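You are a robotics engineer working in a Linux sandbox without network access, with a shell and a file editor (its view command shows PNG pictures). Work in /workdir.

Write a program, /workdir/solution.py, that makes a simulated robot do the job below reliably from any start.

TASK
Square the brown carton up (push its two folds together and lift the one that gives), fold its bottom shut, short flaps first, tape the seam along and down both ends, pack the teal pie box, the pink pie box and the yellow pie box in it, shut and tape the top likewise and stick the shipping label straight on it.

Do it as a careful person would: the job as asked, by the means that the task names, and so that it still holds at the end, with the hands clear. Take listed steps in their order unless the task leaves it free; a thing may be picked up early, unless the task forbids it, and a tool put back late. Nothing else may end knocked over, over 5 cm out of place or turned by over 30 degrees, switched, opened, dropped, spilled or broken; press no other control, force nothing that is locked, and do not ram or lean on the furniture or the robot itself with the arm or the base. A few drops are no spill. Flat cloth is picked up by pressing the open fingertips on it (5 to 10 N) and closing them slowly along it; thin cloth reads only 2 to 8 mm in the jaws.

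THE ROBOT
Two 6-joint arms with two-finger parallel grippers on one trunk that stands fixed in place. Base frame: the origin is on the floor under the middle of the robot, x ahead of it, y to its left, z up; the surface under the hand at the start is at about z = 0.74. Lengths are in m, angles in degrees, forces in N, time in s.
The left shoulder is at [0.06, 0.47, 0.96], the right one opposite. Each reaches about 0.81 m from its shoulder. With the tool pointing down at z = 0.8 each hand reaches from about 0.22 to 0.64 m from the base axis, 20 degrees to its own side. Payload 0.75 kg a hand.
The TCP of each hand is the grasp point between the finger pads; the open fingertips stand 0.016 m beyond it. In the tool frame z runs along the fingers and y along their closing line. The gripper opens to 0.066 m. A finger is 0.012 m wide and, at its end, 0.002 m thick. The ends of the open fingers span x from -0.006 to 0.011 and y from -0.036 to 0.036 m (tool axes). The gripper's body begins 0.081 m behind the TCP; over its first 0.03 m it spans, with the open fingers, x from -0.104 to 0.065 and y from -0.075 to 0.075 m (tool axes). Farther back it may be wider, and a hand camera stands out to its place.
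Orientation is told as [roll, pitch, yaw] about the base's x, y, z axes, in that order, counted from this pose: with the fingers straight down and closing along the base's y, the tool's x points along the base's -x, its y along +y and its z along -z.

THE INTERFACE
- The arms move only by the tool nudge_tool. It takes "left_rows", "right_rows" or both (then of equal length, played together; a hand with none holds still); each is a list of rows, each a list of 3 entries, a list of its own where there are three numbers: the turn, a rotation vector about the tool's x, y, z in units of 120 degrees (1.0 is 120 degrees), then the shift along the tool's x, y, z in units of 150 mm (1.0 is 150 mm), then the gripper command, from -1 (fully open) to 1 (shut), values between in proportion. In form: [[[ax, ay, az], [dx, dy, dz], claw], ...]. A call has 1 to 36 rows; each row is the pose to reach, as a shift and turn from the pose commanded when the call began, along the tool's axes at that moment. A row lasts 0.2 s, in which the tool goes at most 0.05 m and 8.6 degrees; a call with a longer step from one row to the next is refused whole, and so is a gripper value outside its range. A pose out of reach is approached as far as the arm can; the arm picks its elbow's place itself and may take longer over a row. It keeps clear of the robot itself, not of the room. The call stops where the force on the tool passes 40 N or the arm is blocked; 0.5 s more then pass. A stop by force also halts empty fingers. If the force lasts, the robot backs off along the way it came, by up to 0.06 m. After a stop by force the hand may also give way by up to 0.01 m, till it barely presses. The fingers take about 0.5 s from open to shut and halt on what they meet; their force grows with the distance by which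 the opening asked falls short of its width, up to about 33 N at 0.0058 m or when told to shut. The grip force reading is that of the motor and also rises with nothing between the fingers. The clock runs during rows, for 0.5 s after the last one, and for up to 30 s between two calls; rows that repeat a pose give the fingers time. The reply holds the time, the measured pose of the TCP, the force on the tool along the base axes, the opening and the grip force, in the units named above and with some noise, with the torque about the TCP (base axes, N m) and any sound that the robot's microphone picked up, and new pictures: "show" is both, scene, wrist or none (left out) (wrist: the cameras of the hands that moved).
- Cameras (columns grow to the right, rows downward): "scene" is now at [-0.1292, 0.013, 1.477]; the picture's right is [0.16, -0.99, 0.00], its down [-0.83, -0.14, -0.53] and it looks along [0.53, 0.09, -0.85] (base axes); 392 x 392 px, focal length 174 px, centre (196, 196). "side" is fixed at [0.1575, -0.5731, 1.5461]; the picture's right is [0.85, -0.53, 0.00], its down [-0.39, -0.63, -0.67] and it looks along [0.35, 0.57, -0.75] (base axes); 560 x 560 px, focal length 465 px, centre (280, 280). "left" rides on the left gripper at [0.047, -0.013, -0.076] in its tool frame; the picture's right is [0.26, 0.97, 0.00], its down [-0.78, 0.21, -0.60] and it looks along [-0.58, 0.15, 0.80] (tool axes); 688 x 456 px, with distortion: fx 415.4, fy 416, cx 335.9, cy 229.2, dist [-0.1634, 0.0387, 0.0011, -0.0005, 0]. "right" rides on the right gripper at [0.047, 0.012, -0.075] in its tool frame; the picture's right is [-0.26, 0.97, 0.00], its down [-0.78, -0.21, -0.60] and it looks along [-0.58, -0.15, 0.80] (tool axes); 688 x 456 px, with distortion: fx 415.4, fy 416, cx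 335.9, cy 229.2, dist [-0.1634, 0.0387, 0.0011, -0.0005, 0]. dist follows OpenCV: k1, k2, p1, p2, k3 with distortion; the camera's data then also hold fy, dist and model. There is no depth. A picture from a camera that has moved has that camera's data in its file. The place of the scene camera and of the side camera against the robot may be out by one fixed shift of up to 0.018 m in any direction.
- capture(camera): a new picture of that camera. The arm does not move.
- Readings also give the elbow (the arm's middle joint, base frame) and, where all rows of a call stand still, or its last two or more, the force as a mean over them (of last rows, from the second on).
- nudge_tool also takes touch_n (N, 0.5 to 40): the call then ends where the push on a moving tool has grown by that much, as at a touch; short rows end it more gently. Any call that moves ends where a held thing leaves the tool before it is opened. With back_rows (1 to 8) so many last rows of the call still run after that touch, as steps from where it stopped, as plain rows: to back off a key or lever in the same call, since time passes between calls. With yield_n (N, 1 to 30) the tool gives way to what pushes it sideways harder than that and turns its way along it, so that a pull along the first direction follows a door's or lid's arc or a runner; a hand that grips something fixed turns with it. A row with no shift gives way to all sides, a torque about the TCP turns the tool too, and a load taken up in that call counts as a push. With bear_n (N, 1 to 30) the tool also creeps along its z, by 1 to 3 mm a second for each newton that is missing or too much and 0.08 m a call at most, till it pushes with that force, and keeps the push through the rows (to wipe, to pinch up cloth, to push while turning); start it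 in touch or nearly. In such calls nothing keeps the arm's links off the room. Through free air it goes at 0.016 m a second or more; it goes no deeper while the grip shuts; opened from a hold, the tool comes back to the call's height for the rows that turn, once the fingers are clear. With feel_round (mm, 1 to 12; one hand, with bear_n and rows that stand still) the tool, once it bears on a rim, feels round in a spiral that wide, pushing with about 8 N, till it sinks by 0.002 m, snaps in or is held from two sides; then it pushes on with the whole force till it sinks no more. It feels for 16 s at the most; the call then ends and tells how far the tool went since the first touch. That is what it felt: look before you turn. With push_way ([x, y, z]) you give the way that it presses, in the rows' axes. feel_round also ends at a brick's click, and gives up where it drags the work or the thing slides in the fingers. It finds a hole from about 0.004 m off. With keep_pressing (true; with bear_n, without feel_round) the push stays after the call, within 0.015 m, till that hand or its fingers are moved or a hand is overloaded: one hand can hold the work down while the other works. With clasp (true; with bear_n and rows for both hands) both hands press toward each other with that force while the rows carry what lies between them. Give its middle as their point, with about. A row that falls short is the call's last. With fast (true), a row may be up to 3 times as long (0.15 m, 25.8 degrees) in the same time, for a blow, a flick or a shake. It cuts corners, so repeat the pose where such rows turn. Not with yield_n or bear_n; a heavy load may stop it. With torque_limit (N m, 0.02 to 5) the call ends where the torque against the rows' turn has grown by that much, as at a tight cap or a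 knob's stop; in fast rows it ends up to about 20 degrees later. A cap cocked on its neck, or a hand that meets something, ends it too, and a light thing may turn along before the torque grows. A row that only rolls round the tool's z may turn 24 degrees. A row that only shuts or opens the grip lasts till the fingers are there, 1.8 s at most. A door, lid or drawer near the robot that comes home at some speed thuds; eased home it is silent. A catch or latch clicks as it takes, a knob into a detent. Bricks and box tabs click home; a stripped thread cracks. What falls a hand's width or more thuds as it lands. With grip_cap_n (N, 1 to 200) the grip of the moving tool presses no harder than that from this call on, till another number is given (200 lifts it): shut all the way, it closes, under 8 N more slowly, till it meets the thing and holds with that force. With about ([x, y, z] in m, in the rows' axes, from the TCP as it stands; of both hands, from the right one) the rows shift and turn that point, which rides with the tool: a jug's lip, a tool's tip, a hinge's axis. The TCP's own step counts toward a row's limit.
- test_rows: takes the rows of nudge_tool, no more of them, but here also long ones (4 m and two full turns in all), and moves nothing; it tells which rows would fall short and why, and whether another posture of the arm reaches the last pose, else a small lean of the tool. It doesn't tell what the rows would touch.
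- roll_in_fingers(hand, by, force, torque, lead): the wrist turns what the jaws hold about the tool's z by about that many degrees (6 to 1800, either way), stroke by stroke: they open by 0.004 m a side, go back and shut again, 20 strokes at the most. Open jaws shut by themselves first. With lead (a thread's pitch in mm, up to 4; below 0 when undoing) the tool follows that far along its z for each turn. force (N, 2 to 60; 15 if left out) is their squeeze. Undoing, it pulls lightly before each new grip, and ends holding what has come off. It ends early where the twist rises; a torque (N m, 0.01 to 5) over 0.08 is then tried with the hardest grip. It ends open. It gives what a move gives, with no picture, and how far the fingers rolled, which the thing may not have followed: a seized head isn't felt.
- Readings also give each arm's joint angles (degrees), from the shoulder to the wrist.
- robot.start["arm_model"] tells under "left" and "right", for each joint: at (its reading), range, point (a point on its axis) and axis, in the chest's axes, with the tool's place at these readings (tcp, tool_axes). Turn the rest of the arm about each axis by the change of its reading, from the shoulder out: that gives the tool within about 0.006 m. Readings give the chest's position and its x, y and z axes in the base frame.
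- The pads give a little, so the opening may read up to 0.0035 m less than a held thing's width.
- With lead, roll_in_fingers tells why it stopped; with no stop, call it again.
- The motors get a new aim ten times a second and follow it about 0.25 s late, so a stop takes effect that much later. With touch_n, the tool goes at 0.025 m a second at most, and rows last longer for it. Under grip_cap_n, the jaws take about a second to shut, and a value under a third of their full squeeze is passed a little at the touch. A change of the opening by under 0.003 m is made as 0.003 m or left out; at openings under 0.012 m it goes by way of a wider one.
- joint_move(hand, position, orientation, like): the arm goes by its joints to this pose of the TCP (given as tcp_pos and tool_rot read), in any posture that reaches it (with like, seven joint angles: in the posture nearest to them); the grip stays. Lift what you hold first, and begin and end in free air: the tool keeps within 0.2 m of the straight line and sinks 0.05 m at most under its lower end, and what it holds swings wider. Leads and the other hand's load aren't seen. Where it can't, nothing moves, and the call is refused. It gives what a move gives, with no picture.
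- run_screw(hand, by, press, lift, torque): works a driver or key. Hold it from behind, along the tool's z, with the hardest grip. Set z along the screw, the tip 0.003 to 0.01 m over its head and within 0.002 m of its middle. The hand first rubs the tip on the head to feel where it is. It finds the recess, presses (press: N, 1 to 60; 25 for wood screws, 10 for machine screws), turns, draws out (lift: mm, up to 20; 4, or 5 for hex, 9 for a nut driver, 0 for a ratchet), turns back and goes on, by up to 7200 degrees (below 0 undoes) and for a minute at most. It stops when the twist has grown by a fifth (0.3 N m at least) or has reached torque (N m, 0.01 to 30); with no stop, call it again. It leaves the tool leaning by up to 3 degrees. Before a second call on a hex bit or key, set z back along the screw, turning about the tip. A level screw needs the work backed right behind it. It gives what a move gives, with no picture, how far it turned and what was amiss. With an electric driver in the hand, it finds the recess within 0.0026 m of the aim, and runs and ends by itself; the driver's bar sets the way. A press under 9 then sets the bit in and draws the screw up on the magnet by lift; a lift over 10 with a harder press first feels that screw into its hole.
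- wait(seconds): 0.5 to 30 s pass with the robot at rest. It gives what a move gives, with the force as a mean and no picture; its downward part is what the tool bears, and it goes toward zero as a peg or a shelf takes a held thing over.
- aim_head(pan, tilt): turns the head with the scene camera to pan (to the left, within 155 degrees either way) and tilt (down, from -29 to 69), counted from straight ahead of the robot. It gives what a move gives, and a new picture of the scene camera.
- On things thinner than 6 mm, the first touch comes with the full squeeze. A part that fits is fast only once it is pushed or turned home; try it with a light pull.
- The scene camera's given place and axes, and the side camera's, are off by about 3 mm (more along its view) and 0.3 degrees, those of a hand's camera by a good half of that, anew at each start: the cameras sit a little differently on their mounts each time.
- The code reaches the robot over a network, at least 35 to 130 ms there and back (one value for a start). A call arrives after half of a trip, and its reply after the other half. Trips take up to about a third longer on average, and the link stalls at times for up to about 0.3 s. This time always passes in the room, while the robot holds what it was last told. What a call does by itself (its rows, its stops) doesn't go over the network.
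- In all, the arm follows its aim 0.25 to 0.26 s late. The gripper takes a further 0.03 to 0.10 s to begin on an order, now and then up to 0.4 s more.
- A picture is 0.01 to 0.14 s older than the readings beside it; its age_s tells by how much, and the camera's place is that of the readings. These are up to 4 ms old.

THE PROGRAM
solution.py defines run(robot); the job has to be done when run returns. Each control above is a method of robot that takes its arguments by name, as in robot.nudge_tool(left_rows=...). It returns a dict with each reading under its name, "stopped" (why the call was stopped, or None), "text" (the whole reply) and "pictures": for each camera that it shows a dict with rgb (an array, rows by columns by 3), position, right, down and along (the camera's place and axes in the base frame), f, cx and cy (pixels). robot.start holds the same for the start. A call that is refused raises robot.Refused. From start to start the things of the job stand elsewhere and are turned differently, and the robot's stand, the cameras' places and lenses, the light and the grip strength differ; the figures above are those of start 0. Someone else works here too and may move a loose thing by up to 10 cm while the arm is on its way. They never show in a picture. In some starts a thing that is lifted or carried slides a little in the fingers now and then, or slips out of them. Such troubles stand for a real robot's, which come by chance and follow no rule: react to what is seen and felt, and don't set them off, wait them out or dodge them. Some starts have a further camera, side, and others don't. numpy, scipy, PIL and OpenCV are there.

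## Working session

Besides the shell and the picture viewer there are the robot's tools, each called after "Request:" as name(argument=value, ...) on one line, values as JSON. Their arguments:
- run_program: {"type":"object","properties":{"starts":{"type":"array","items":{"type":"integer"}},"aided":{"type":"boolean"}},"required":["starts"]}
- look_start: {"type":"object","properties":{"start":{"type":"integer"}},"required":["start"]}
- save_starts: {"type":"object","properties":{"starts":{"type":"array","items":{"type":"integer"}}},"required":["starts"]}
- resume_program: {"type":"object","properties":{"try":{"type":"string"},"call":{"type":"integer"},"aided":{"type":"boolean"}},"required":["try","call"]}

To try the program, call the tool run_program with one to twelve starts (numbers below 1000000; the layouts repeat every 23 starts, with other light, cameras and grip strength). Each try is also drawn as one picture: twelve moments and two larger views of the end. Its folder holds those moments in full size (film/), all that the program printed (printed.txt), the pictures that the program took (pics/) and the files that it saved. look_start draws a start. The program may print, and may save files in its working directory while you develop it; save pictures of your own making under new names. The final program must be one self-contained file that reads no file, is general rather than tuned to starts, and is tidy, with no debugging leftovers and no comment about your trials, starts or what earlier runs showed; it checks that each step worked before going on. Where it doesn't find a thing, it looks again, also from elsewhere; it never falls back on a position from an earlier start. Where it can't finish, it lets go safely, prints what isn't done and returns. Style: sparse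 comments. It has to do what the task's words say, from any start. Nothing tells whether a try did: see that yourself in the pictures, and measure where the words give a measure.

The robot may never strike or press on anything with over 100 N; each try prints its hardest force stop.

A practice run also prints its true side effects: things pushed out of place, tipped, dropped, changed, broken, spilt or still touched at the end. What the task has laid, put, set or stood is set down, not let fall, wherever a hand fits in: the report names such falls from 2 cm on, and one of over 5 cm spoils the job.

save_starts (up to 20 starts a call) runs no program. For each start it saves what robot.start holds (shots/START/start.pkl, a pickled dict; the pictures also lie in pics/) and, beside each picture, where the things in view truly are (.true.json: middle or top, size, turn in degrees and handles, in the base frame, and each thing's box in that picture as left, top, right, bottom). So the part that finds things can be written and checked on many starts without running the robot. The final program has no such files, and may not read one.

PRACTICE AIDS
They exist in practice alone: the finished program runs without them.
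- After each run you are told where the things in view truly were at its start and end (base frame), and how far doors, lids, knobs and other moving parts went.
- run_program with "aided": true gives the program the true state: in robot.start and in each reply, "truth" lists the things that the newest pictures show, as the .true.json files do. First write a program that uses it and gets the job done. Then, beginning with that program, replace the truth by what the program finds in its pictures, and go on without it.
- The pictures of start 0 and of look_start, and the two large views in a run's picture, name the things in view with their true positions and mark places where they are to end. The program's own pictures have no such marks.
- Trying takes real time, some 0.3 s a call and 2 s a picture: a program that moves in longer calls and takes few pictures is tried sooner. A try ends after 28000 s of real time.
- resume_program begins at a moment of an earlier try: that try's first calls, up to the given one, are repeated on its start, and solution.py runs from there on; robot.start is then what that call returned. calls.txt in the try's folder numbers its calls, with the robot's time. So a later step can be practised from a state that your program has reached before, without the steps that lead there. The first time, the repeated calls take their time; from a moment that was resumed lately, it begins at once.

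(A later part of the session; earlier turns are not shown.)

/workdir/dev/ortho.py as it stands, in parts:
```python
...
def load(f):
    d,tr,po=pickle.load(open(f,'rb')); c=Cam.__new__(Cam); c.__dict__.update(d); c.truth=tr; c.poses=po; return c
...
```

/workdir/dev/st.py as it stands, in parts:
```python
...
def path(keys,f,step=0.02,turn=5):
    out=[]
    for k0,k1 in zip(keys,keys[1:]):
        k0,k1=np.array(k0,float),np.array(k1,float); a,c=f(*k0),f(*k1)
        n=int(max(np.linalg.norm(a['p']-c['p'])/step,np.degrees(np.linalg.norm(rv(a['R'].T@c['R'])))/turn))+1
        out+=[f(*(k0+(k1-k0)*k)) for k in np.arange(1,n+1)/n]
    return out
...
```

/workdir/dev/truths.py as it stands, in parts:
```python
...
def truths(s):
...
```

```bash
cd /workdir && for e in 45 46 48 40 41 42 49 50; do echo "#### e$e"; cat dev/e$e.py; done
```

```text
#### e45
def run(robot):
    global GR,GP
    b=restore(robot,56,'shorts'); b.L.bias=b.R.bias=np.zeros(6)
    o,psi,th=top_of(b,(np.array([0.3974,-0.1146,0.7923]),standing(151,False),88),False)
    T=lambda t,**k: twist(o,psi,1,t,lam=50,flip=-1,s=0.09,**k); N=lambda t,**k: sweep(o,psi,t,**k); Q=lambda *a,**k: rpress(o,psi,*a,**k); d=T(0,w=0.03,back=0.06)
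    b.jgo(left=dict(d,p=d['p']+Z*0.03,then=[T(t) for t in range(0,80,10)])); b.go(left=d); b.go(left=T(0,w=0.03)); b.go(left=T(0),hold=2); b.show('pinch',['left'],q=True)
    b.jgo(right=lay(o,psi,0.13)); b.go(right=lay(o,psi,0.05)); b.show('over',['right'],q=True)
    world(o,psi,(60,95),(57,95),0,-10); b.go(right=lay(o,psi,-0.005,F=10),step=0.008,hold=1); b.show('lay'); pose(b,('side',))
    world(o,psi,95,95,(0,40),-10); b.play({'left':[row(T(t,F=2)) for t in range(5,41,5)]}); b.show('40'); pose(b,('side',))
    world(o,psi,88,88,40,-10); b.go(right=lay(o,psi,0.02,off=0.005)); b.go(right=lay(o,psi,0.11,off=0.0))
    world(o,psi,88,88,(40,70),-10); b.play({'left':[row(T(t,F=4)) for t in range(45,71,5)]}); pose(b,('side',)); world(o,psi,88,88,70,-10)
    d=Q(70,0.018,-0.04); b.go(right=dict(d,p=d['p']+Z*0.09)); b.go(right=dict(d,p=d['p']+Z*0.01)); b.go(right=Q(70,0.018,-0.04,F=4),step=0.005)
    b.go(left=dict(T(70,w=0.008),F=O3),hold=1); b.go(left=T(70,w=0.008,back=0.04),step=0.015); world(o,psi,90,90,90,-10); b.go(right=Q(90,0.018,-0.04,F=10),step=0.004,hold=1); b.show('far90',['right']); log(b.R.excess())
    o,psi,th=top_of(b,(o-Z*0.0505,standing(148,False),88),False)
    b.go(left=dict(by=Z*0.09+hd(psi)*0.01)); b.go(left=N(-14,gap=0.012,up=0.05)); b.go(left=N(-14,gap=0.012)); b.go(left=N(-14),step=0.006)
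    world(o,psi,90,90,90,(-10,90)); b.play({'left':[row(N(t,F=np.interp(t,[0,20,90],[1,4,7]))) for t in range(-12,91,6)]}); b.show('near',q=True); pose(b); world(o,psi,90,90,90,90)
    keep(b,'N')
    for F in (8,9,10,11,12): b.go(left=N(90,F=F),hold=1); log('ramp',F,b.L.force,b.L.p.round(4),b.L.way.round(1))
    b.go(right=dict(F=O3,by=Z*0.02)); b.go(right=dict(by=Z*0.1+hd(psi+130)*0.08)); b.show('alone',['left']); pose(b); keep(b,'B2')
    for F in (11,10,9,8,7,6,5,7,9,11,12): b.go(left=N(90,F=F),hold=1); log('ramp',F,b.L.force,b.L.p.round(4))
    pose(b); return
    world(None,0); g=(0.6415,-0.52,0.773); yaw=0; T=lambda **k: gun_grip(g,yaw,25,-12,u=-0.183,**k)
    b.go(right=dict(w=0.066)); d=T(back=0.07); b.jmove('right',d['p']+[0.12,0,0.16],d['R'],near=[-0.7,0.4,-2.3]); g,yaw=gun_seen(b); b.go(right=T(back=0.07)); b.go(right=T(),step=0.015,hold=1); b.settle('right'); b.show('at',['right'],q=True); b.cap('right','g0')
    b.go(right=dict(w=0),hold=4,kw=dict(grip_cap_n=200)); b.show('grip',['right']); b.cap('right','g1'); b.R.load=4.5; b.go(right=dict(by=Z*0.2),step=0.015,hold=3); b.show('lift',['right'],q=True); b.cap('right','g2'); inhand(b,'lift')
    GR,GP=rpy(0,-40,0)@rz(np.pi),np.array([-0.19,0.033,-0.002]); b.R.load_at=GR.T@([-0.13,0.045,0]-GP); b.jgo(right=rolled(o,psi,-0.16,0.04,-10)); b.settle('right'); GR,GP=inhand(b,'up'); b.cap('right','g3'); b.cap('scene','g4'); keep(b,'G2')
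#### e46
GR,GP=rpy(0,-51.8,0)@rz(np.pi),np.array([-0.1903,0.0338,-0.0071])
def run(robot):
    global GR,GP
    b = restore(robot,59,'B2'); o,psi=np.array([0.3974,-0.1142,0.8428]),150.7; K=lambda *a: rolled(o,psi,*a); b.go(left=dict(F=-Z*9))
    world(None,0); g=(0.6415,-0.52,0.773); yaw=0; T=lambda **k: gun_grip(g,yaw,25,-12,u=-0.183,**k)
    b.go(right=dict(w=0.066)); d=T(back=0.07); b.jmove('right',d['p']+[0.12,0,0.16],d['R'],near=[-0.7,0.4,-2.3]); g,yaw=gun_seen(b); b.go(right=T(back=0.07)); b.go(right=T(),step=0.015,hold=1); b.settle('right'); b.show('at',['right'],q=True); pass
    b.go(right=dict(w=0),hold=4,kw=dict(grip_cap_n=200)); b.show('grip',['right']); b.R.load=4.5; b.go(right=dict(by=Z*0.2),step=0.015,hold=3); b.show('lift',['right'],q=True); inhand(b,'lift')
    GR,GP=rpy(0,-50,0)@rz(np.pi),np.array([-0.19,0.033,-0.002]); b.R.load_at=GR.T@([-0.13,0.045,0]-GP); b.jgo(right=rolled(o,psi,-0.16,0.04,-10)); b.settle('right'); GR,GP=inhand(b,'up'); b.cap('right','g3'); keep(b,'G2')
    b.R.at=GR.T@-GP; P=-15
    o,psi,th=top_of(b,(o-Z*0.0505,standing(150,False),88),False)
    def see(t): log('H',heard(b)); roller(b,o,psi,t)
    b.go(right=K(-0.08,0.035,P)); b.settle('right'); see('hover'); b.cap('right','h1'); b.cap('scene','h2'); inhand(b,'h'); keep(b,'H')
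    b.go(right=K(-0.14,0.03,P)); b.go(right=K(-0.135,-0.06,P)); b.settle('right'); b.go(right=K(-0.1204,-0.06,P),step=0.005); b.go(right=K(-0.1204,-0.06,P,4,0),hold=2); see('wall')
    Ft=roll(b,o,psi,-0.19,-0.135,lambda t:P,lambda t:4,1,step=0.02)
    b.go(right=K(-0.1204,0.025,P,1,-Ft),step=0.006); see('over'); b.go(right=K(-0.095,0.02,P,Ft,0),step=0.006); see('in')
    Ft=roll(b,o,psi,-0.095,0,lambda t:np.interp(t,[-0.06,0],[P,10]),lambda t:5,Ft); b.cap('left','h3'); inhand(b,'mid')
    b.go(left=dict(F=O3)); b.go(left=dict(by=Z*0.025)); S=lambda **k: steady(o,psi,lam=48,s=0.03,**k); b.go(left=S(up=0.03)); b.go(left=S()); b.go(left=S(F=8),hold=1)
    Ft=roll(b,o,psi,0,0.097,lambda t:10,lambda t:5.5,Ft); see('end')
    b.go(right=K(0.1,0.0154,50,1,3),turn=4); see('lean'); b.go(right=K(0.127,0.012,56,1,1),step=0.006,turn=2); see('over'); b.go(right=K(0.127,-0.008,60,0,0),step=0.006,turn=2); see('down'); b.go(right=K(0.1204,-0.01,60,-3,0),step=0.006,hold=1); see('wall')
    Ft=roll(b,o,psi,0.14,0.19,lambda t:60,lambda t:3,1,step=0.02); see('low'); b.cap('scene'); keep(b,'F2')
    for s,h,f in ((0.135,-0.058,55),(0.15,-0.058,40),(0.175,-0.04,30),(0.19,0.0,25),(0.19,0.04,25),(0.16,0.09,20)):
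        b.go(right=K(s,h,f),step=0.01,turn=3); log(s,h,f,heard(b))
    b.go(left=dict(F=O3)); b.go(left=dict(by=Z*0.03)); b.go(left=dict(by=Z*0.08+hd(psi-60)*0.12)); inhand(b,'x')
    g=np.array([0.6415,-0.52,0.773]); T=lambda up: dict(p=g+GP+Z*up,R=gun_grip(g,0,28,-12)["R"])
    b.go(right=K(0,0.16,10)); b.jgo(right=dict(T(0.15),then=[T(u) for u in (0.1,0.07,0.05,0.03,0)])); b.show('over',['right'],q=True); inhand(b,'y'); b.go(right=T(0.1),step=0.02); b.R.load=2; b.go(right=T(0.02),step=0.008); b.R.load=0; b.go(right=T(0.003),step=0.005,hold=1); b.show('down',['right']); inhand(b,'z')
    b.go(right=dict(w=0.045),hold=2); b.go(right=dict(by=-b.R.R[:,2]*0.08)); b.go(right=dict(by=Z*0.12)); gun_truth(b,('side',)); pose(b)
    d=aimcam(b,'left',[0.58,0.16,0.81],[0.8,0.1,-0.6],0.2,[0,0,-1]); b.jmove('left',d['p'],d['R']); b.go(left=dict(w=0.066),hold=1); b.cap('left','lab'); b.truth('label'); b.cap('scene'); b.cap('side'); keep(b,'D2')
#### e48
GR,GP=rpy(0,-52.6,0)@rz(np.pi),np.array([-0.1925,0.0336,-0.0065])
def run(robot):
    b = restore(robot,60,'H'); o,psi=np.array([0.3974,-0.1143,0.8428]),150.7; P=-15; K=lambda *a: rolled(o,psi,*a)
    def see(t): log('H',heard(b)); roller(b,o,psi,t)
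    b.go(right=K(-0.14,0.03,P)); b.go(right=K(-0.132,-0.055,P)); b.settle('right'); b.go(right=K(-0.1204,-0.055,P),step=0.005); b.go(right=K(-0.1204,-0.055,P,3.5,0),hold=1); see('wall')
    b.go(right=K(-0.1204,-0.006,P,3.5,0),step=0.005); see('up'); b.go(right=K(-0.122,-0.006,P),hold=1); see('ease'); b.go(right=K(-0.122,0.024,P),step=0.008); see('over'); b.go(right=K(-0.099,0.022,P),step=0.008); b.settle('right'); see('in')
    b.go(right=K(-0.099,0.0154,P,0,5),step=0.004); see('press'); Ft=0.5
    Ft=roll(b,o,psi,-0.099,0,lambda t:np.interp(t,[-0.06,0],[P,10]),lambda t:5,Ft); inhand(b,'mid')
    b.go(left=dict(F=O3)); b.go(left=dict(by=Z*0.025)); S=lambda **k: steady(o,psi,lam=48,s=0.03,**k); b.go(left=S(up=0.03)); b.go(left=S()); b.go(left=S(F=8),hold=1)
    Ft=roll(b,o,psi,0,0.097,lambda t:10,lambda t:5.5,Ft); see('end')
    b.go(right=K(0.1,0.02,10)); see('ease'); b.go(right=K(0.132,0.018,58),step=0.008,turn=5); see('over'); b.go(right=K(0.13,-0.008,60),step=0.008); b.settle('right'); see('down'); b.go(right=K(0.1204,-0.008,60),step=0.005); b.go(right=K(0.1204,-0.008,60,-3.5,0),hold=1); see('wall')
    b.go(right=K(0.1204,-0.052,60,-3.5,0.5),step=0.005,hold=1); see('low'); b.go(right=K(0.122,-0.052,60)); b.cap('scene'); keep(b,'F2')
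    for s,h,f in ((0.135,-0.058,55),(0.15,-0.058,40),(0.175,-0.04,30),(0.19,0.0,25),(0.19,0.04,25),(0.16,0.09,20)):
        b.go(right=K(s,h,f),step=0.01,turn=3); log(s,h,f,heard(b))
    b.go(left=dict(F=O3)); b.go(left=dict(by=Z*0.03)); b.go(left=dict(by=Z*0.08+hd(psi-60)*0.12)); inhand(b,'x')
    g=np.array([0.6415,-0.52,0.773]); T=lambda up: dict(p=g+GP+Z*up,R=gun_grip(g,0,28,-12)["R"])
    b.go(right=K(0.05,0.13,10)); b.jgo(right=dict(T(0.15),then=[T(u) for u in (0.1,0.07,0.05,0.03,0)])); b.show('over',['right'],q=True); inhand(b,'y'); b.go(right=T(0.1),step=0.02); b.R.load=2; b.go(right=T(0.02),step=0.008); b.R.load=0; b.go(right=T(0.003),step=0.005,hold=1); b.show('down',['right']); inhand(b,'z')
    b.go(right=dict(w=0.045),hold=2); b.go(right=dict(by=-b.R.R[:,2]*0.08)); b.go(right=dict(by=Z*0.12)); gun_truth(b,('side',)); pose(b)
    d=aimcam(b,'left',[0.58,0.16,0.81],[0.8,0.1,-0.6],0.2,[0,0,-1]); b.jmove('left',d['p'],d['R']); b.go(left=dict(w=0.066),hold=1); b.cap('left','lab'); b.truth('label'); b.cap('scene'); b.cap('side'); keep(b,'D2')
#### e40
def run(robot):
    b=restore(robot,49,'D'); o,psi,th=top_of(b,(np.array([0.385,-0.127,0.8665]),standing(148,True),88),True); F=5; world(o,psi,90,90,90,90); b.L.firm=b.R.firm=True
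    x,y,az=0.385,-0.11,100; V=lambda *k: vee(*k,fl=-1,fr=-1)
    K=[(*o[:2],.828,psi-28,0,33,0,F),(*o[:2],.85,psi-28,0,30,0,F),(x,y,.93,az,0,10,0,F),(x,y,.93,az,-90,0,0,F),(x,y,.93,az,-180,-10,0,F),(x,y,.85,az,-180,-35,0,F),(x,y,.83,az,-180,-35,0,F)]
    P=path2(K,V); d=V(*K[0][:6],0.014)
    for h in H: b.jmove(h,d[h]["p"]+Z*0.13,d[h]['R'],then=P[h])
    b.go(**d); b.go(**V(*K[0][:6],0.004),step=0.015); b.settle(*H); b.go(**V(*K[0]),hold=2); b.show('clasp',q=True); world(None,0)
    for i in range(len(K)-1):
        b.play({h:[row(d) for d in v] for h,v in path2(K[i:i+2],V,0.01,4).items()}); b.show(str(i)); c=pose(b,('side','scene') if i==2 else ('side',),dry=(np.array(K[i+1][:3]),))[0]
        assert np.linalg.norm(c-K[i+1][:3])<0.055
    b.go(**V(*K[-1][:6]),hold=1); b.go(**V(*K[-1][:6],0.05)); b.go(left=dict(by=Z*0.12),right=dict(by=Z*0.1)); pose(b); b.L.firm=b.R.firm=False; keep(b,'P')
#### e41
def run(robot):
    b=restore(robot,54,'P'); o,psi,th=top_of(b,(np.array([0.39,-0.1135,0.7923]),standing(68,False),88),False); world(o,psi,0,0,None,0)
    PP=pies(b,('scene','side')); X,Y=0.345,-0.045
    g=lambda x,y,psi,th,**k: twist(np.array([x,y,0.8428]),psi,1,th,0,-1,s=-0.078,r=0.054,**k)
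    b.go(left=dict(by=[0,0.1,0.05]),right=dict(by=Z*0.08)); d=g(*o[:2],psi,0,w=0.04,back=0.07); b.jmove('right',d['p'],d['R'],then=path([(*o[:2],psi,0),(X,Y,0,0),(X,Y,0,-95)],g))
    b.go(right=d); b.go(right=g(*o[:2],psi,0,w=0.04)); b.go(right=dict(w=0),hold=2); b.show('hold',['right'],q=True); world(None,0)
    b.play({'right':[row(d) for d in path([(*o[:2],psi,0),(X+.01,-.1,0,0),(X,Y,0,0)],g)]}); b.settle('right')
    o,psi,th=top_of(b,(np.array([X,Y,0.7923]),standing(0,False),88),False); psi=(psi+90)%180-90
    f=lambda **k: twist(o,psi,-1,0,-15,-1,s=0.035,r=0.056,**k)
    d=f(w=0.04,back=0.06); b.jmove('left',d['p'],d['R']); b.go(left=d); b.go(left=f(w=0.04)); b.go(left=dict(w=0),hold=2); b.show('both',q=True); t0=0
    for top in (-30,-60,-97,-52):
        b.play({'right':[row(g(X,Y,0,t)) for t in np.linspace(t0,top,8)],'left':[(b.L.q,0,-Z*2)]}); b.show(str(top)); pose(b,('side',)); t0=top
    b.go(right=dict(F=-Z*2)); b.go(left=dict(w=0.03,F=O3),hold=1); b.go(left=dict(by=Z*0.06)); keep(b,'splay')
    for (c,yaw),(s,tilt,z) in zip(PP,((0.050,-18,0.7735),(-0.050,18,0.7735),(0,0,0.7625))):
        world(None,0); b.go(right=g(X,Y-0.065,0,-52,F=1),step=0.015)
        az=(yaw-10)%180+10; d=pie_tool(c,az,along=-0.003,up=0.07); b.jgo(left=dict(d,p=d['p']+Z*0.1)); b.go(left=d); b.go(left=pie_tool(c,az,along=-0.003,up=0.025)); b.settle('left'); b.go(left=pie_tool(c,az,along=-0.003),step=0.012); b.settle('left')
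        b.go(left=dict(w=0),hold=5,kw=dict(grip_cap_n=6)); b.show('grip',['left'],q=True); log(b.L.grip); b.L.load=1
        b.go(left=dict(by=Z*0.04),step=0.012); b.go(left=dict(by=Z*0.13)); b.show('up',['left']); pies(b)
        b.go(right=g(X,Y,0,-52,F=1),step=0.015); b.settle('right')
        o,psi,th=top_of(b,(np.array([X,Y,0.7923]),standing(0,False),88),False); psi=(psi+90)%180-90; world(o,psi,0,0,-52,0)
        P=lambda s,y,z,tilt,w=0: pie_tool(np.r_[(o+hd(psi)*s+hd(psi+90)*y)[:2],z],psi+90,tilt=tilt,along=-0.003,w=w)
        b.jgo(left=P(0,0.1,0.948,0)); b.play({'left':[row(d) for d in path([(0,0.1,0.948,0),(0,0.005,0.948,0),(0,-0.006,0.93,0),(s,-0.006,0.86,tilt)],P)]}); b.settle('left'); b.go(left=P(s,-0.006,z+0.02,tilt),step=0.02); b.settle('left'); b.show('in',['left'],q=True); pies(b,('side',)); b.go(left=P(s,-0.006,z,tilt),step=0.007,hold=1); b.L.load=0; b.show('down',['left']); pies(b,('side',))
        b.go(left=dict(w=0.057),hold=2); b.play({'left':[row(d) for d in path([(s,-0.006,z,tilt,0.057),(s,-0.006,0.86,tilt,0.057),(0,0,0.93,0,0.057)],P)]}); pies(b,('left',)); pose(b,('side',)); b.go(left=P(0,0.1,0.948,0,0.066))
    keep(b,'packed')
#### e42
def run(robot):
    b=restore(robot,55,'packed'); X,Y=0.345,-0.045; ZT=0.8428
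    g=lambda x,y,psi,th,**k: twist(np.array([x,y,ZT]),psi,1,th,0,-1,s=-0.078,r=0.054,**k)
    b.go(left=dict(by=[0,0.08,0.02])); b.play({'right':[row(g(X,Y,0,t,F=3)) for t in np.linspace(-52,8,10)]}); pose(b,('side',))
    b.play({'right':[row(d) for d in path([(X,Y,0,0),(0.36,-0.1,0,0)],lambda *k:g(*k,F=1),0.012)]}); pose(b,('side',)); b.play({'right':[row(d) for d in path([(0.36,-0.1,0,0),(0.405,-0.122,-32,0)],lambda *k:g(*k,F=1),0.012,3)]}); pose(b,('side',))
    b.go(right=g(0.405,-0.122,-32,-10)); b.go(right=dict(w=0.04),hold=1); b.go(right=dict(by=Z*0.07))
    o,psi,th=top_of(b,(np.array([0.405,-0.122,0.7923]),standing(148,False),88),False); keep(b,'set2')
    S={'left':1,'right':-1}; FLP={'left':-1,'right':1}
    f=lambda h,t,gap=0,F=0: sflap(o,psi,S[h],t,np.interp(t,[0,50,100,135],[0.066,0.066,0.045,0.035]),np.interp(t,[0,60,130],[28,25,18]),np.interp(t,[60,120],[20,10] if h=="right" else [0,10]),gap,F,FLP[h],0)
    world(o,psi,0,0,0,-10); d={h:f(h,0,0.025) for h in H}; b.jgo(**{h:dict(d[h],p=d[h]['p']+Z*0.05) for h in H}); b.go(**d); b.show('at',q=True); t0=0
    for top in (20,45,70,100,130):
        world(o,psi,(t0,top),(t0,top),0,-10); b.play({h:[row(f(h,t,0,3)) for t in np.linspace(t0,top,6)] for h in H}); b.show(str(top)); pose(b,('side',)); t0=top
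    world(o,psi,66,66,0,-10); b.play({h:[row(f(h,t)) for t in np.arange(t0,50,-8.0)] for h in H}); b.go(left=dict(by=Z*0.08),right=dict(by=Z*0.08))
    o,psi,th=top_of(b,(np.array([0.405,-0.122,0.7923]),standing(148,False),88),False); keep(b,'shorts')
    T=lambda t,**k: twist(o,psi,1,t,lam=50,flip=-1,s=0.09,**k); N=lambda t,**k: sweep(o,psi,t,**k); Q=lambda *a,**k: rpress(o,psi,*a,**k); d=T(0,w=0.03,back=0.06)
    b.jgo(left=dict(d,p=d['p']+Z*0.03,then=[T(t) for t in range(0,80,10)])); b.go(left=d); b.go(left=T(0,w=0.03)); b.go(left=T(0),hold=2); b.show('pinch',['left'],q=True)
    b.jgo(right=lay(o,psi,0.13)); b.go(right=lay(o,psi,0.05)); b.show('over',['right'],q=True)
    world(o,psi,(60,95),(57,95),0,-10); b.go(right=lay(o,psi,-0.005,F=10),step=0.008,hold=1); b.show('lay'); pose(b,('side',))
    world(o,psi,95,95,(0,40),-10); b.play({'left':[row(T(t,F=2)) for t in range(5,41,5)]}); b.show('40'); pose(b,('side',))
    world(o,psi,88,88,40,-10); b.go(right=lay(o,psi,0.02,off=0.005)); b.go(right=lay(o,psi,0.11,off=0.0))
    world(o,psi,88,88,(40,70),-10); b.play({'left':[row(T(t,F=4)) for t in range(45,71,5)]}); pose(b,('side',)); world(o,psi,88,88,70,-10)
    d=Q(70,0.022,-0.04); b.go(right=dict(d,p=d['p']+Z*0.09)); b.go(right=dict(d,p=d['p']+Z*0.01)); b.go(right=Q(70,0.022,-0.04,F=4),step=0.005)
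    b.go(left=dict(T(70,w=0.008),F=O3),hold=1); b.go(left=T(70,w=0.008,back=0.04),step=0.015); world(o,psi,90,90,90,-10); b.go(right=Q(90,0.022,-0.04,F=12),step=0.004,hold=1); b.show('far90',['right'])
    o,psi,th=top_of(b,(o-Z*0.0505,standing(148,False),88),False)
    b.go(left=dict(by=Z*0.09+hd(psi)*0.01)); b.go(left=N(-10,gap=0.012,up=0.05)); b.go(left=N(-10,gap=0.012)); b.go(left=N(-10),step=0.006)
    world(o,psi,90,90,90,(-10,90)); b.play({'left':[row(N(t,F=np.interp(t,[0,20,90],[1,4,7]))) for t in range(-6,91,6)]}); b.show('near',q=True); pose(b); world(o,psi,90,90,90,90)
    b.go(left=N(90,F=14),hold=1); b.go(right=dict(F=O3,by=Z*0.02)); b.go(right=dict(by=Z*0.1+hd(psi+130)*0.08)); b.show('alone',['left']); pose(b); keep(b,'B2')
#### e49
def lab(b,tag,cams=('side',)):
    for c in cams:
        b.cap(c); log(tag,[(t['centre'],t['yaw'],t['tilt'],t.get('size'),t.get('foot_top_z')) for t in b.last.get('truth',[]) if 'shipping' in t['name']])
def run(robot):
    b=restore(robot,63,'D2'); o,psi=np.array([0.3974,-0.1143,0.8428]),150.7
    e=np.array([0.563,0.16,0.815]); az=0; SG=1
    G=lambda d,up=0,p=20,w=0.03: tip(e+hd(az)*d+Z*up,lean(90-p,az,False,SG),w=w)
    C=lambda s,h,p=28,w=0: tip(o+hd(psi)*s+hd(psi-90)*0.037+Z*h,lean(90-p,psi+180,False,SG),w=w)
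    d=G(-0.05,0.05); b.jmove('left',d['p'],d['R'],then=[G(0),C(0.05,0.05),C(0.05,0.01)]); b.go(left=G(-0.03)); b.settle('left'); b.cap('left'); b.go(left=G(0.014),step=0.01); b.settle('left'); b.show('at',['left'],q=True); b.cap('left')
    b.go(left=dict(w=0),hold=3,kw=dict(grip_cap_n=200)); b.show('grip',['left']); lab(b,'grip',('side','left')); keep(b,'LG')
    for d,up in ((0.016,0.015),(0.014,0.04),(0.005,0.08),(-0.02,0.12)):
        b.go(left=G(d,up,20,0),step=0.008); b.show(str(up),['left']); lab(b,'up'); log(heard(b))
    b.cap('left'); b.cap('scene')
    b.jgo(left=C(0.05,0.11)); b.show('over',['left'],q=True); lab(b,'over',('side','left','scene')); keep(b,'LO')
#### e50
def lab(b,tag,cams=('side',)):
    for c in cams:
        b.cap(c)
        for t in b.last.get('truth',[]):
            if 'shipping' in t['name']: d=np.array(t['centre'])-o; log(tag,'s,off,h',np.round([d@hd(psi)*1e3,d@hd(psi-90)*1e3,d[2]*1e3]),t['yaw'],t['tilt'],t.get('foot_top_z'),heard(b))
o,psi=np.array([0.3974,-0.1143,0.8428]),150.7
def run(robot):
    b=restore(robot,64,'LO'); OFF=0.036
    C=lambda s,h,p=28,w=0: tip(o+hd(psi)*s+hd(psi-90)*OFF+Z*h,lean(90-p,psi+180,False,1),w=w)
    W=lambda s,h=0.006,w=0.04,F=0,off=0: tip(o+hd(psi)*s+hd(psi-90)*(OFF+off)+Z*h,lean(35,psi,True,1),w=w,F=-Z*F)
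    b.go(left=C(0.022,0.09)); b.settle('left'); lab(b,'hover')
    for s,h in ((0.024,0.068),(0.034,0.045),(0.041,0.025),(0.043,0.009)):
        b.go(left=C(s,h),step=0.006); b.show(str(h),['left']); lab(b,'lay')
    d=W(-0.045,0.1); b.jmove('right',d['p'],d['R']); b.go(right=W(-0.045,0.02)); b.go(right=W(-0.045),step=0.007); b.go(right=W(-0.045,F=4),hold=1); lab(b,'press')
    b.go(right=W(0.012,F=4),step=0.01); b.show('wipe'); lab(b,'wipe'); keep(b,'LW')
    b.go(left=C(0.043,0.011,w=0.006),hold=1); lab(b,'open'); b.go(left=C(0.085,0.012,w=0.006),step=0.008); lab(b,'out'); b.go(left=C(0.15,0.08,w=0.03)); lab(b,'away',('side','scene'))
    b.go(right=W(0.055,F=4),step=0.01); b.go(right=W(0.055,0.03)); lab(b,'wiped',('side','right'))
    b.go(right=W(-0.03,0.1)); lab(b,'end',('side','right')); keep(b,'LE')
```

```bash
cd /workdir && cat dev/geo.py; cat dev/truths.py; cat dev/dry.py | head -60; ls runs | tail -3; ls runs/065*/
```

```text
def corners(x, y, z): return np.array([[a, b, c] for a in x for b in y for c in z]) / 1000
def shell(x, y, z, d=9):
    g = [np.linspace(*v, max(2, int(abs(v[1] - v[0]) / d) + 1)) for v in (x, y, z)]; P = corners(*g) * 1000
    return P[sum((P[:, i] == v[0]) | (P[:, i] == v[1]) for i, v in enumerate((x, y, z))) > 0] / 1000
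_C = {}
def parts(name, w=0.066):
    """Points on the outline of a gripper, in its tool frame."""
    h = round(w * 500); k = (name, h)
    if k not in _C:
        cam = (-33, 8) if name == 'left' else (-8, 33); zs = np.r_[17, 10, np.arange(2, -72, -9)]; f = lambda z, v: np.interp(-z, [-17, 14, 45, 72], v)
        F = np.concatenate([corners(np.linspace(f(z, [-4, -16, -28, -28]), f(z, [6, 17, 28, 28]), 3), [s * (h + f(z, v)) for s in (-1, 1) for v in ([2, 14, 27, 27], [0, 0, 6, 6])], [z]) for z in zs])
        _C[k] = dict(tip=F[F[:, 2] > -0.02], fing=F[F[:, 2] <= -0.02], rail=shell((-22, 22), (-76, 76), (-96, -72)), cam=shell((35, 58), cam, (-90, -68)), hous=shell((-120, -40), (-24, 24), (-135, -95)), wrist=shell((-35, 35), (-35, 35), (-230, -96), 14))
    return _C[k]
def hull(name, w=0.066): return np.concatenate(list(parts(name, w).values()))
def box_gap(X, lo, hi):
    d = np.maximum(np.array(lo) - X, X - np.array(hi)); return np.linalg.norm(np.maximum(d, 0), axis=-1) + np.minimum(d.max(-1), 0)
ENV = dict(body=([-1, -1, 0], [0.18, 1, 0.84]), table=([0.2, -1, 0], [1, 1, 0.738]), pies=([0.25, 0.075, 0], [0.6, 0.4, 0.78]), feeder=([0.5, 0.04, 0], [0.78, 0.3, 0.815]), gun=([0.33, -0.6, 0], [0.68, -0.39, 0.8]), leaf=([0.72, -0.45, 0], [1, 0.05, 1.0]))
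def limb(arm, name, q, w=0.066):
    p, R, el, wr = arm.fk(q, True); return p + hull(name, w) @ R.T, np.linspace(el, wr, 12)
def gaps(arm, name, q, w=0.066):
    G, F = limb(arm, name, q, w)
    return {k: min(box_gap(G, *v).min(), box_gap(F, *v).min() - 0.03) for k, v in ENV.items()}
from scipy.spatial import cKDTree
def apart(A, B):
    d = lambda U, V: cKDTree(U).query(V)[0].min()
    return min(d(A[0], B[0]) - 0.004, d(A[0], B[1]) - 0.035, d(A[1], B[0]) - 0.035, d(A[1], B[1]) - 0.07)
def plates(o, psi, ang):
    """Carton as oriented boxes; ang: left short, right short, far long, near long."""
    a = np.array([np.cos(np.radians(psi)), np.sin(np.radians(psi)), 0]); Z = np.array([0, 0, 1.]); bb = np.cross(a, Z); out = {}
    for k, n, t, half, wid, dz in (('L', a, ang[0], 0.105, 0.072, -0.004), ('R', -a, ang[1], 0.105, 0.072, -0.004), ('F', bb, ang[2], 0.075, 0.105, 0), ('N', -bb, ang[3], 0.075, 0.105, 0)):
        h = o + n * half + Z * dz; u = np.cross(Z, n); out['wall' + k] = (h, np.column_stack([u, Z, n]), [-wid, -0.2, 0], [wid, 0, 0.0034])
        if t is not None:
            t = np.radians(t); out['flap' + k] = (h, np.column_stack([u, Z * np.cos(t) - n * np.sin(t), n * np.cos(t) + Z * np.sin(t)]), [-wid, 0, 0], [wid, 0.076, 0.0034])
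    return out
import json,glob,numpy as np
def truths(s):
    T={}
    for f in glob.glob('/workdir/shots/%d/pics/*.true.json'%s):
        d=json.load(open(f))
        for t in (d if isinstance(d,list) else d['things']): T[(t['name'],tuple(t.get('centre',())))]=t
    out={}
    for (n,_),t in T.items(): out.setdefault(n,[]).append(t)
    return out
# dry run of solution.py with an ideal robot
import pickle,sys,os,copy,numpy as np,warnings,traceback
warnings.simplefilter('ignore')
os.makedirs('/tmp/dry',exist_ok=True); src=open('/workdir/solution.py').read(); st=pickle.load(open('/workdir/shots/%s/start.pkl'%(sys.argv[1] if len(sys.argv)>1 else 22),'rb')); os.chdir('/tmp/dry')
G={'DRY':True}; exec(compile(src,'solution.py','exec'),G); K={'np':np}; exec(''.join(open('/workdir/dev/%s.py'%f).read() for f in('base','kin','geo')),K)
HH=('left','right')
class Fake:
    class Refused(Exception): pass
    def __init__(s):
        st['truth']=eval(open('/workdir/dev/drytruth.txt').read()); s.start=st; s.d=dict(st); s.d['text']=''; s.arm={h:K['Arm'](st['arm_model'][h]) for h in HH}; s.n=0
    def check(s,b,QQ,n):
        worst={}
        def bad(key,v,lim):
            if v<lim: worst[key]=min(worst.get(key,9),round(float(v),3))
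        for h in HH:
            arm=s.arm[h]
            for q,w in QQ.get(h,[]):
                bad(h[0]+'lim',min((q-arm.rng[:,0]).min(),(arm.rng[:,1]-q).min()),0.1); bad(h[0]+'straight',q[2]-0.196,0.3); bad(h[0]+'sing',abs(q[4]),0.12)
                for e,v in K['gaps'](arm,h,q,w).items(): bad(h[0]+e,v,-0.003 if e=='table' else 0.003)
        W=G.get('WORLD')
        for h in QQ if W else ():
            for i,(q,w) in enumerate(QQ[h]):
                p,R=s.arm[h].fk(q); pl=K['plates'](W[0],W[1],[np.linspace(*t,n)[i] if isinstance(t,tuple) else t for t in W[2]])
                for pn,P in K['parts'](h,w).items():
                    if pn=='tip': continue
                    for e,(o,A,lo,hi) in pl.items(): bad(h[0]+':'+pn+'/'+e,K['box_gap']((p+P@R.T-o)@A,lo,hi).min(),0.006)
        for i in range(n): bad('arms',K['apart'](*[K['limb'](s.arm[h],h,*(QQ[h][i] if h in QQ else (b.h[h].q,b.h[h].w))) for h in HH]),0.02)
        if worst:
            ln=[f for f in traceback.extract_stack() if f.filename=='solution.py' and f.name not in('play','go','jgo','settle')][-2:]
            print(ln[-1].name,'c%d'%b.n,src.split('\n')[ln[-1].lineno-1].strip()[:30],'|',' '.join('%s %.0f'%(k,v*1000) for k,v in worst.items()))
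    def nudge_tool(s,**k):
        d=s.d=dict(s.d)
        for h in HH:
            if h+'_rows' not in k: continue
            p0=np.array(d[h+'_tcp_pos']); R0=K['rpy'](*d[h+'_tool_rot']); q=K['q6'](d[h+'_joint angles'])
            for i,(a,t,c) in enumerate(k[h+'_rows']):
                p=p0+R0@np.array(t)*.15; R=R0@K['ex'](np.radians(np.array(a)*120)); q,m=s.arm[h].ik(p,R,q)
            b=G['BOT'].h[h]; q=b.q-b.dq; p,R=s.arm[h].fk(q)
            d[h+'_tcp_pos']=p.tolist(); d[h+'_tool_rot']=K['to_rpy'](R).tolist(); d[h+'_joint angles']=np.degrees(np.insert(q,2,0)).tolist()
        return d
    def joint_move(s,hand,position,orientation,like):
        d=s.d=dict(s.d); d[hand+'_tcp_pos']=position; d[hand+'_tool_rot']=orientation; d[hand+'_joint angles']=like; return d
    def capture(s,camera): return s.d
    def wait(s,seconds): return s.d
    def aim_head(s,pan,tilt): return s.d
G['DRYSHOW']=1; G['run'](Fake())
os.system('grep -E "UNREACH|JUMP" log.txt | head -4')
063_start22
064_start22
065_start22
LE.state
LW.state
calls.txt
film
film.png
log.txt
pics
printed.txt
solution.py
```

View /workdir/start0/pics/000_side.png

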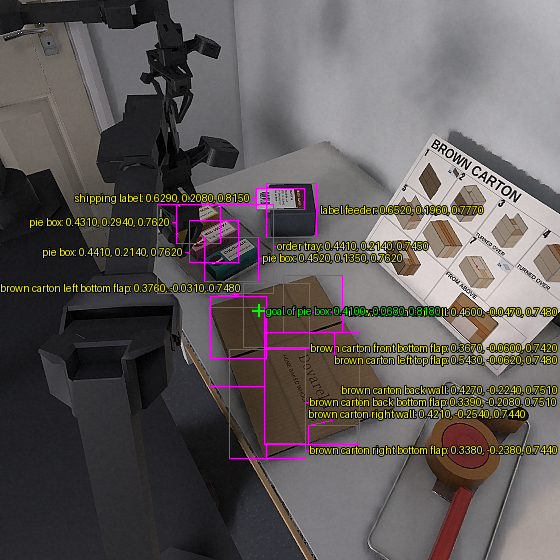

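```bash
cd /workdir && python3 -c "
import pickle,numpy as np
L=pickle.load(open('dev/layouts.pkl','rb'))
import sys; sys.path.insert(0,'dev')
from truths import truths
for s in range(23):
    T=truths(s)
    if s==0: print(type(T), [ (t['name']) for t in T] if isinstance(T,list) else list(T.keys())); print(L[0] if not isinstance(L,dict) else L[0])
"; cat /tmp/t4.py
```

```text
<class 'dict'> ['brown carton', 'pie box', 'brown carton inside', 'shipping label', 'brown carton left bottom flap', 'brown carton front bottom flap', 'order tray', 'brown carton back bottom flap', 'brown carton left wall', 'label feeder', 'brown carton right bottom flap', 'brown carton back wall', 'brown carton left top flap', 'brown carton right wall']
{'edge': np.float64(0.27400000000000013), 'pies': {'teal': array([0.452, 0.135, 7.   ]), 'pink': array([0.441, 0.214, 7.   ]), 'yellow': array([0.431, 0.294, 7.   ])}, 'gun': array([ 0.68059984, -0.4861077 , 24.31906409]), 'feeder': array([  0.65174011,   0.19539495, -29.        ])}
exec(open('/workdir/dev/lib.py').read())
I=[]; out={}
for s in range(23):
    st,v=shot(s); T=truths(s); t=T['brown carton'][0]; t0=time.time()
    sh=lambda x:Lying(*x,2).parts(); edge=table_edge(v); sc,pl=find(v,sh,BROWN,(edge-0.02,0.75,-0.45,0.2),range(-175,0,8),height=0.01)
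    f=fit(sh,pl,[.02,.02,8],[v],BROWN); d=f.values[:2]-t['centre'][:2]; v.p=v.p-np.r_[d,0]; edge=table_edge(v); msg='%d C %.2f %.2f %.0f edge %.3f'%(s,sc,f.match,norm(d)*1e3,edge); P=[]; o=out[s]=dict(edge=edge,pies={})
    for c,ti in PIE_TINTS.items():
        sc,pl=find(v,pie_parts,ti,(edge+.02,0.7,-0.1,0.5),range(0,180,10),0.03); e=min(T['pie box'],key=lambda t:norm(pl[:2]-t['centre'][:2])); msg+=' %s %.2f %.0f %.0f'%(c[0],sc,norm(pl[:2]-e['centre'][:2])*1e3,nearest(pl[2]-e['yaw'],0,180)); P+=pie_parts(pl); o['pies'][c]=np.r_[e['centre'][:2],e['yaw']]
    sc,pl=find(v,lying_gun,RED,(edge,0.8,-0.75,-0.25),range(-90,91,6),height=0.06); f=fit(lying_gun,pl,[.02,.02,8],[v],RED); msg+=' gun %.2f %.2f %s'%(sc,f.match,f.values.round(3)); P+=lying_gun(f.values); o['gun']=f.values
    sc,pl=find(v,feeder_parts,DARK,(0.45,0.76,-0.08,0.36),range(-45,45,10),0.1,0.08); e=T['shipping label'][0]; fc=np.array(e['centre'])+heading(e['yaw']+90)*0.026; msg+=' feeder %.2f %.0f %.0f'%(sc,norm(pl[:2]-fc[:2])*1e3,nearest(pl[2]-e['yaw'],0,90)); P+=feeder_parts(pl); o['feeder']=np.r_[fc[:2],e['yaw']+90]
    print(msg,'%.1fs'%(time.time()-t0))
    if s%4==0: I.append(draw(v,P,RED,k=2.5,crop=(np.array([.48,-.12,.74]),(620,250))))
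sheet(I,2); pickle.dump(out,open('/workdir/dev/layouts.pkl','wb'))
```

```bash
cd /workdir && grep -n "def keep" -A22 dev/bot3.py | head -50; grep -n "stopped" -B2 -A6 dev/bot3.py | head -50; head -5 runs/065_start22/calls.txt | cut -c1-200; tail -3 runs/065_start22/calls.txt | cut -c1-200; ls runs/065_start22/pics | head -5;  ls runs/005_start21/pics | head -8
```

```text
147:def keep(b, name):
148-    log('KEEP', name, 'call', b.n)
149-    pickle.dump({'n': b.n, 'h': {a: {k: v for k, v in h.__dict__.items() if k != 'arm'} for a, h in b.h.items()}}, open(name + '.state', 'wb'))
150-def restore(robot, run, name):
151-    import glob
152-    st = pickle.load(open(glob.glob('/workdir/runs/%03d_*/%s.state' % (run, name))[0], 'rb')); am = pickle.load(open('/workdir/shots/22/start.pkl', 'rb'))['arm_model']
153-    for a, d in st['h'].items():
154-        h = st['h'][a] = Hand.__new__(Hand); h.__dict__.update(d); h.arm = Arm(am[a])
155-    if DRY:
156-        for a, h in st['h'].items():
157-            qc = h.order(h.q); robot.joint_move(a, h.cmd[0].tolist(), to_rpy(h.cmd[1]).tolist(), np.insert(np.degrees(qc), 2, 0).tolist())
158-        robot.start = robot.d
159-    return Bot(robot, st)
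160-def ang(b, tag=''):
161-    T = {t['name'].replace('brown carton', '').strip(): t for t in b.last.get('truth', [])}
162-    s = ' '.join('%s=%.0f' % (''.join(w[0] for w in k.split()), t['now']) for k, t in sorted(T.items()) if 'now' in t and abs(t['now']) > 2.5)
163-    c = T.get('')
164-    log('   ', tag, s, *((c['centre'], c['yaw'], c['tilt']) if c else ()))
165-    return T
166-def tip(p, R, y=0.0, x=0.0, **k):
167-    return dict(p=np.array(p, float) - R @ [x, y, 0.017], R=R, **k)
168-def hd(a): return np.array([np.cos(np.radians(a)), np.sin(np.radians(a)), 0])
169-def lean(t,az,wide=False,sg=1):
55-        s.note(s.r.joint_move(hand=name, position=cp.tolist(), orientation=to_rpy(cR).tolist(), like=np.insert(np.degrees(qc), 2, 0).tolist()))
56-        h.q = q; h.cmd = (cp, cR)
57:        if s.last.get('stopped'): log('JSTOP', s.last['stopped'])
58-    def play(s, paths, **kw):
59-        """paths: for each hand a list of (position, rotation, opening, force) or (joints, opening, force)."""
60-        n = max(len(p) for p in paths.values()); Q = {}; QQ = {a: [] for a in paths}
61-        for name, path in paths.items():
62-            h = s.h[name]; Q[name] = [np.r_[h.arm.ik(*h.cmd, h.q)[0], h.w]]
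63-            for it in path + path[-1:] * (n - len(path)):
--
88-            extra = [l for l in r['text'].split('\n') if l and not l.startswith(('left', 'right', 'chest', 'head', 't:', 'pictures', 'stop'))]
89-            if extra and not extra[0].startswith('heard: rip'): log('TEXT', extra)
90:            if r['stopped']:
91:                log('STOP', r['stopped'])
92-                for a in Q:
93-                    h = s.h[a]; h.q = h.qm + h.dq; h.cmd = h.arm.fk(h.qm + h.give(h.q, O3)); h.way = h.way * 0; h.bias = h.bias * 0
94-                return False
95-        return True
96-    def go(s, step=0.035, turn=7, hold=0, kw={}, **t):
97-        """Straight lines; each target is a dict with any of p, R, w, F."""
1 4.5 s joint_move
2 6.5 s joint_move
3 7.7 s nudge_tool
4 9.3 s nudge_tool
5 10.2 s nudge_tool
631 738.9 s nudge_tool
632 739.0 s capture
633 739.0 s capture
674_scene.json
674_scene.png
677_side.json
677_side.png
679_side.json
000_left.json
000_left.png
000_right.json
000_right.png
000_scene.json
000_scene.png
000_side.json
000_side.png
```

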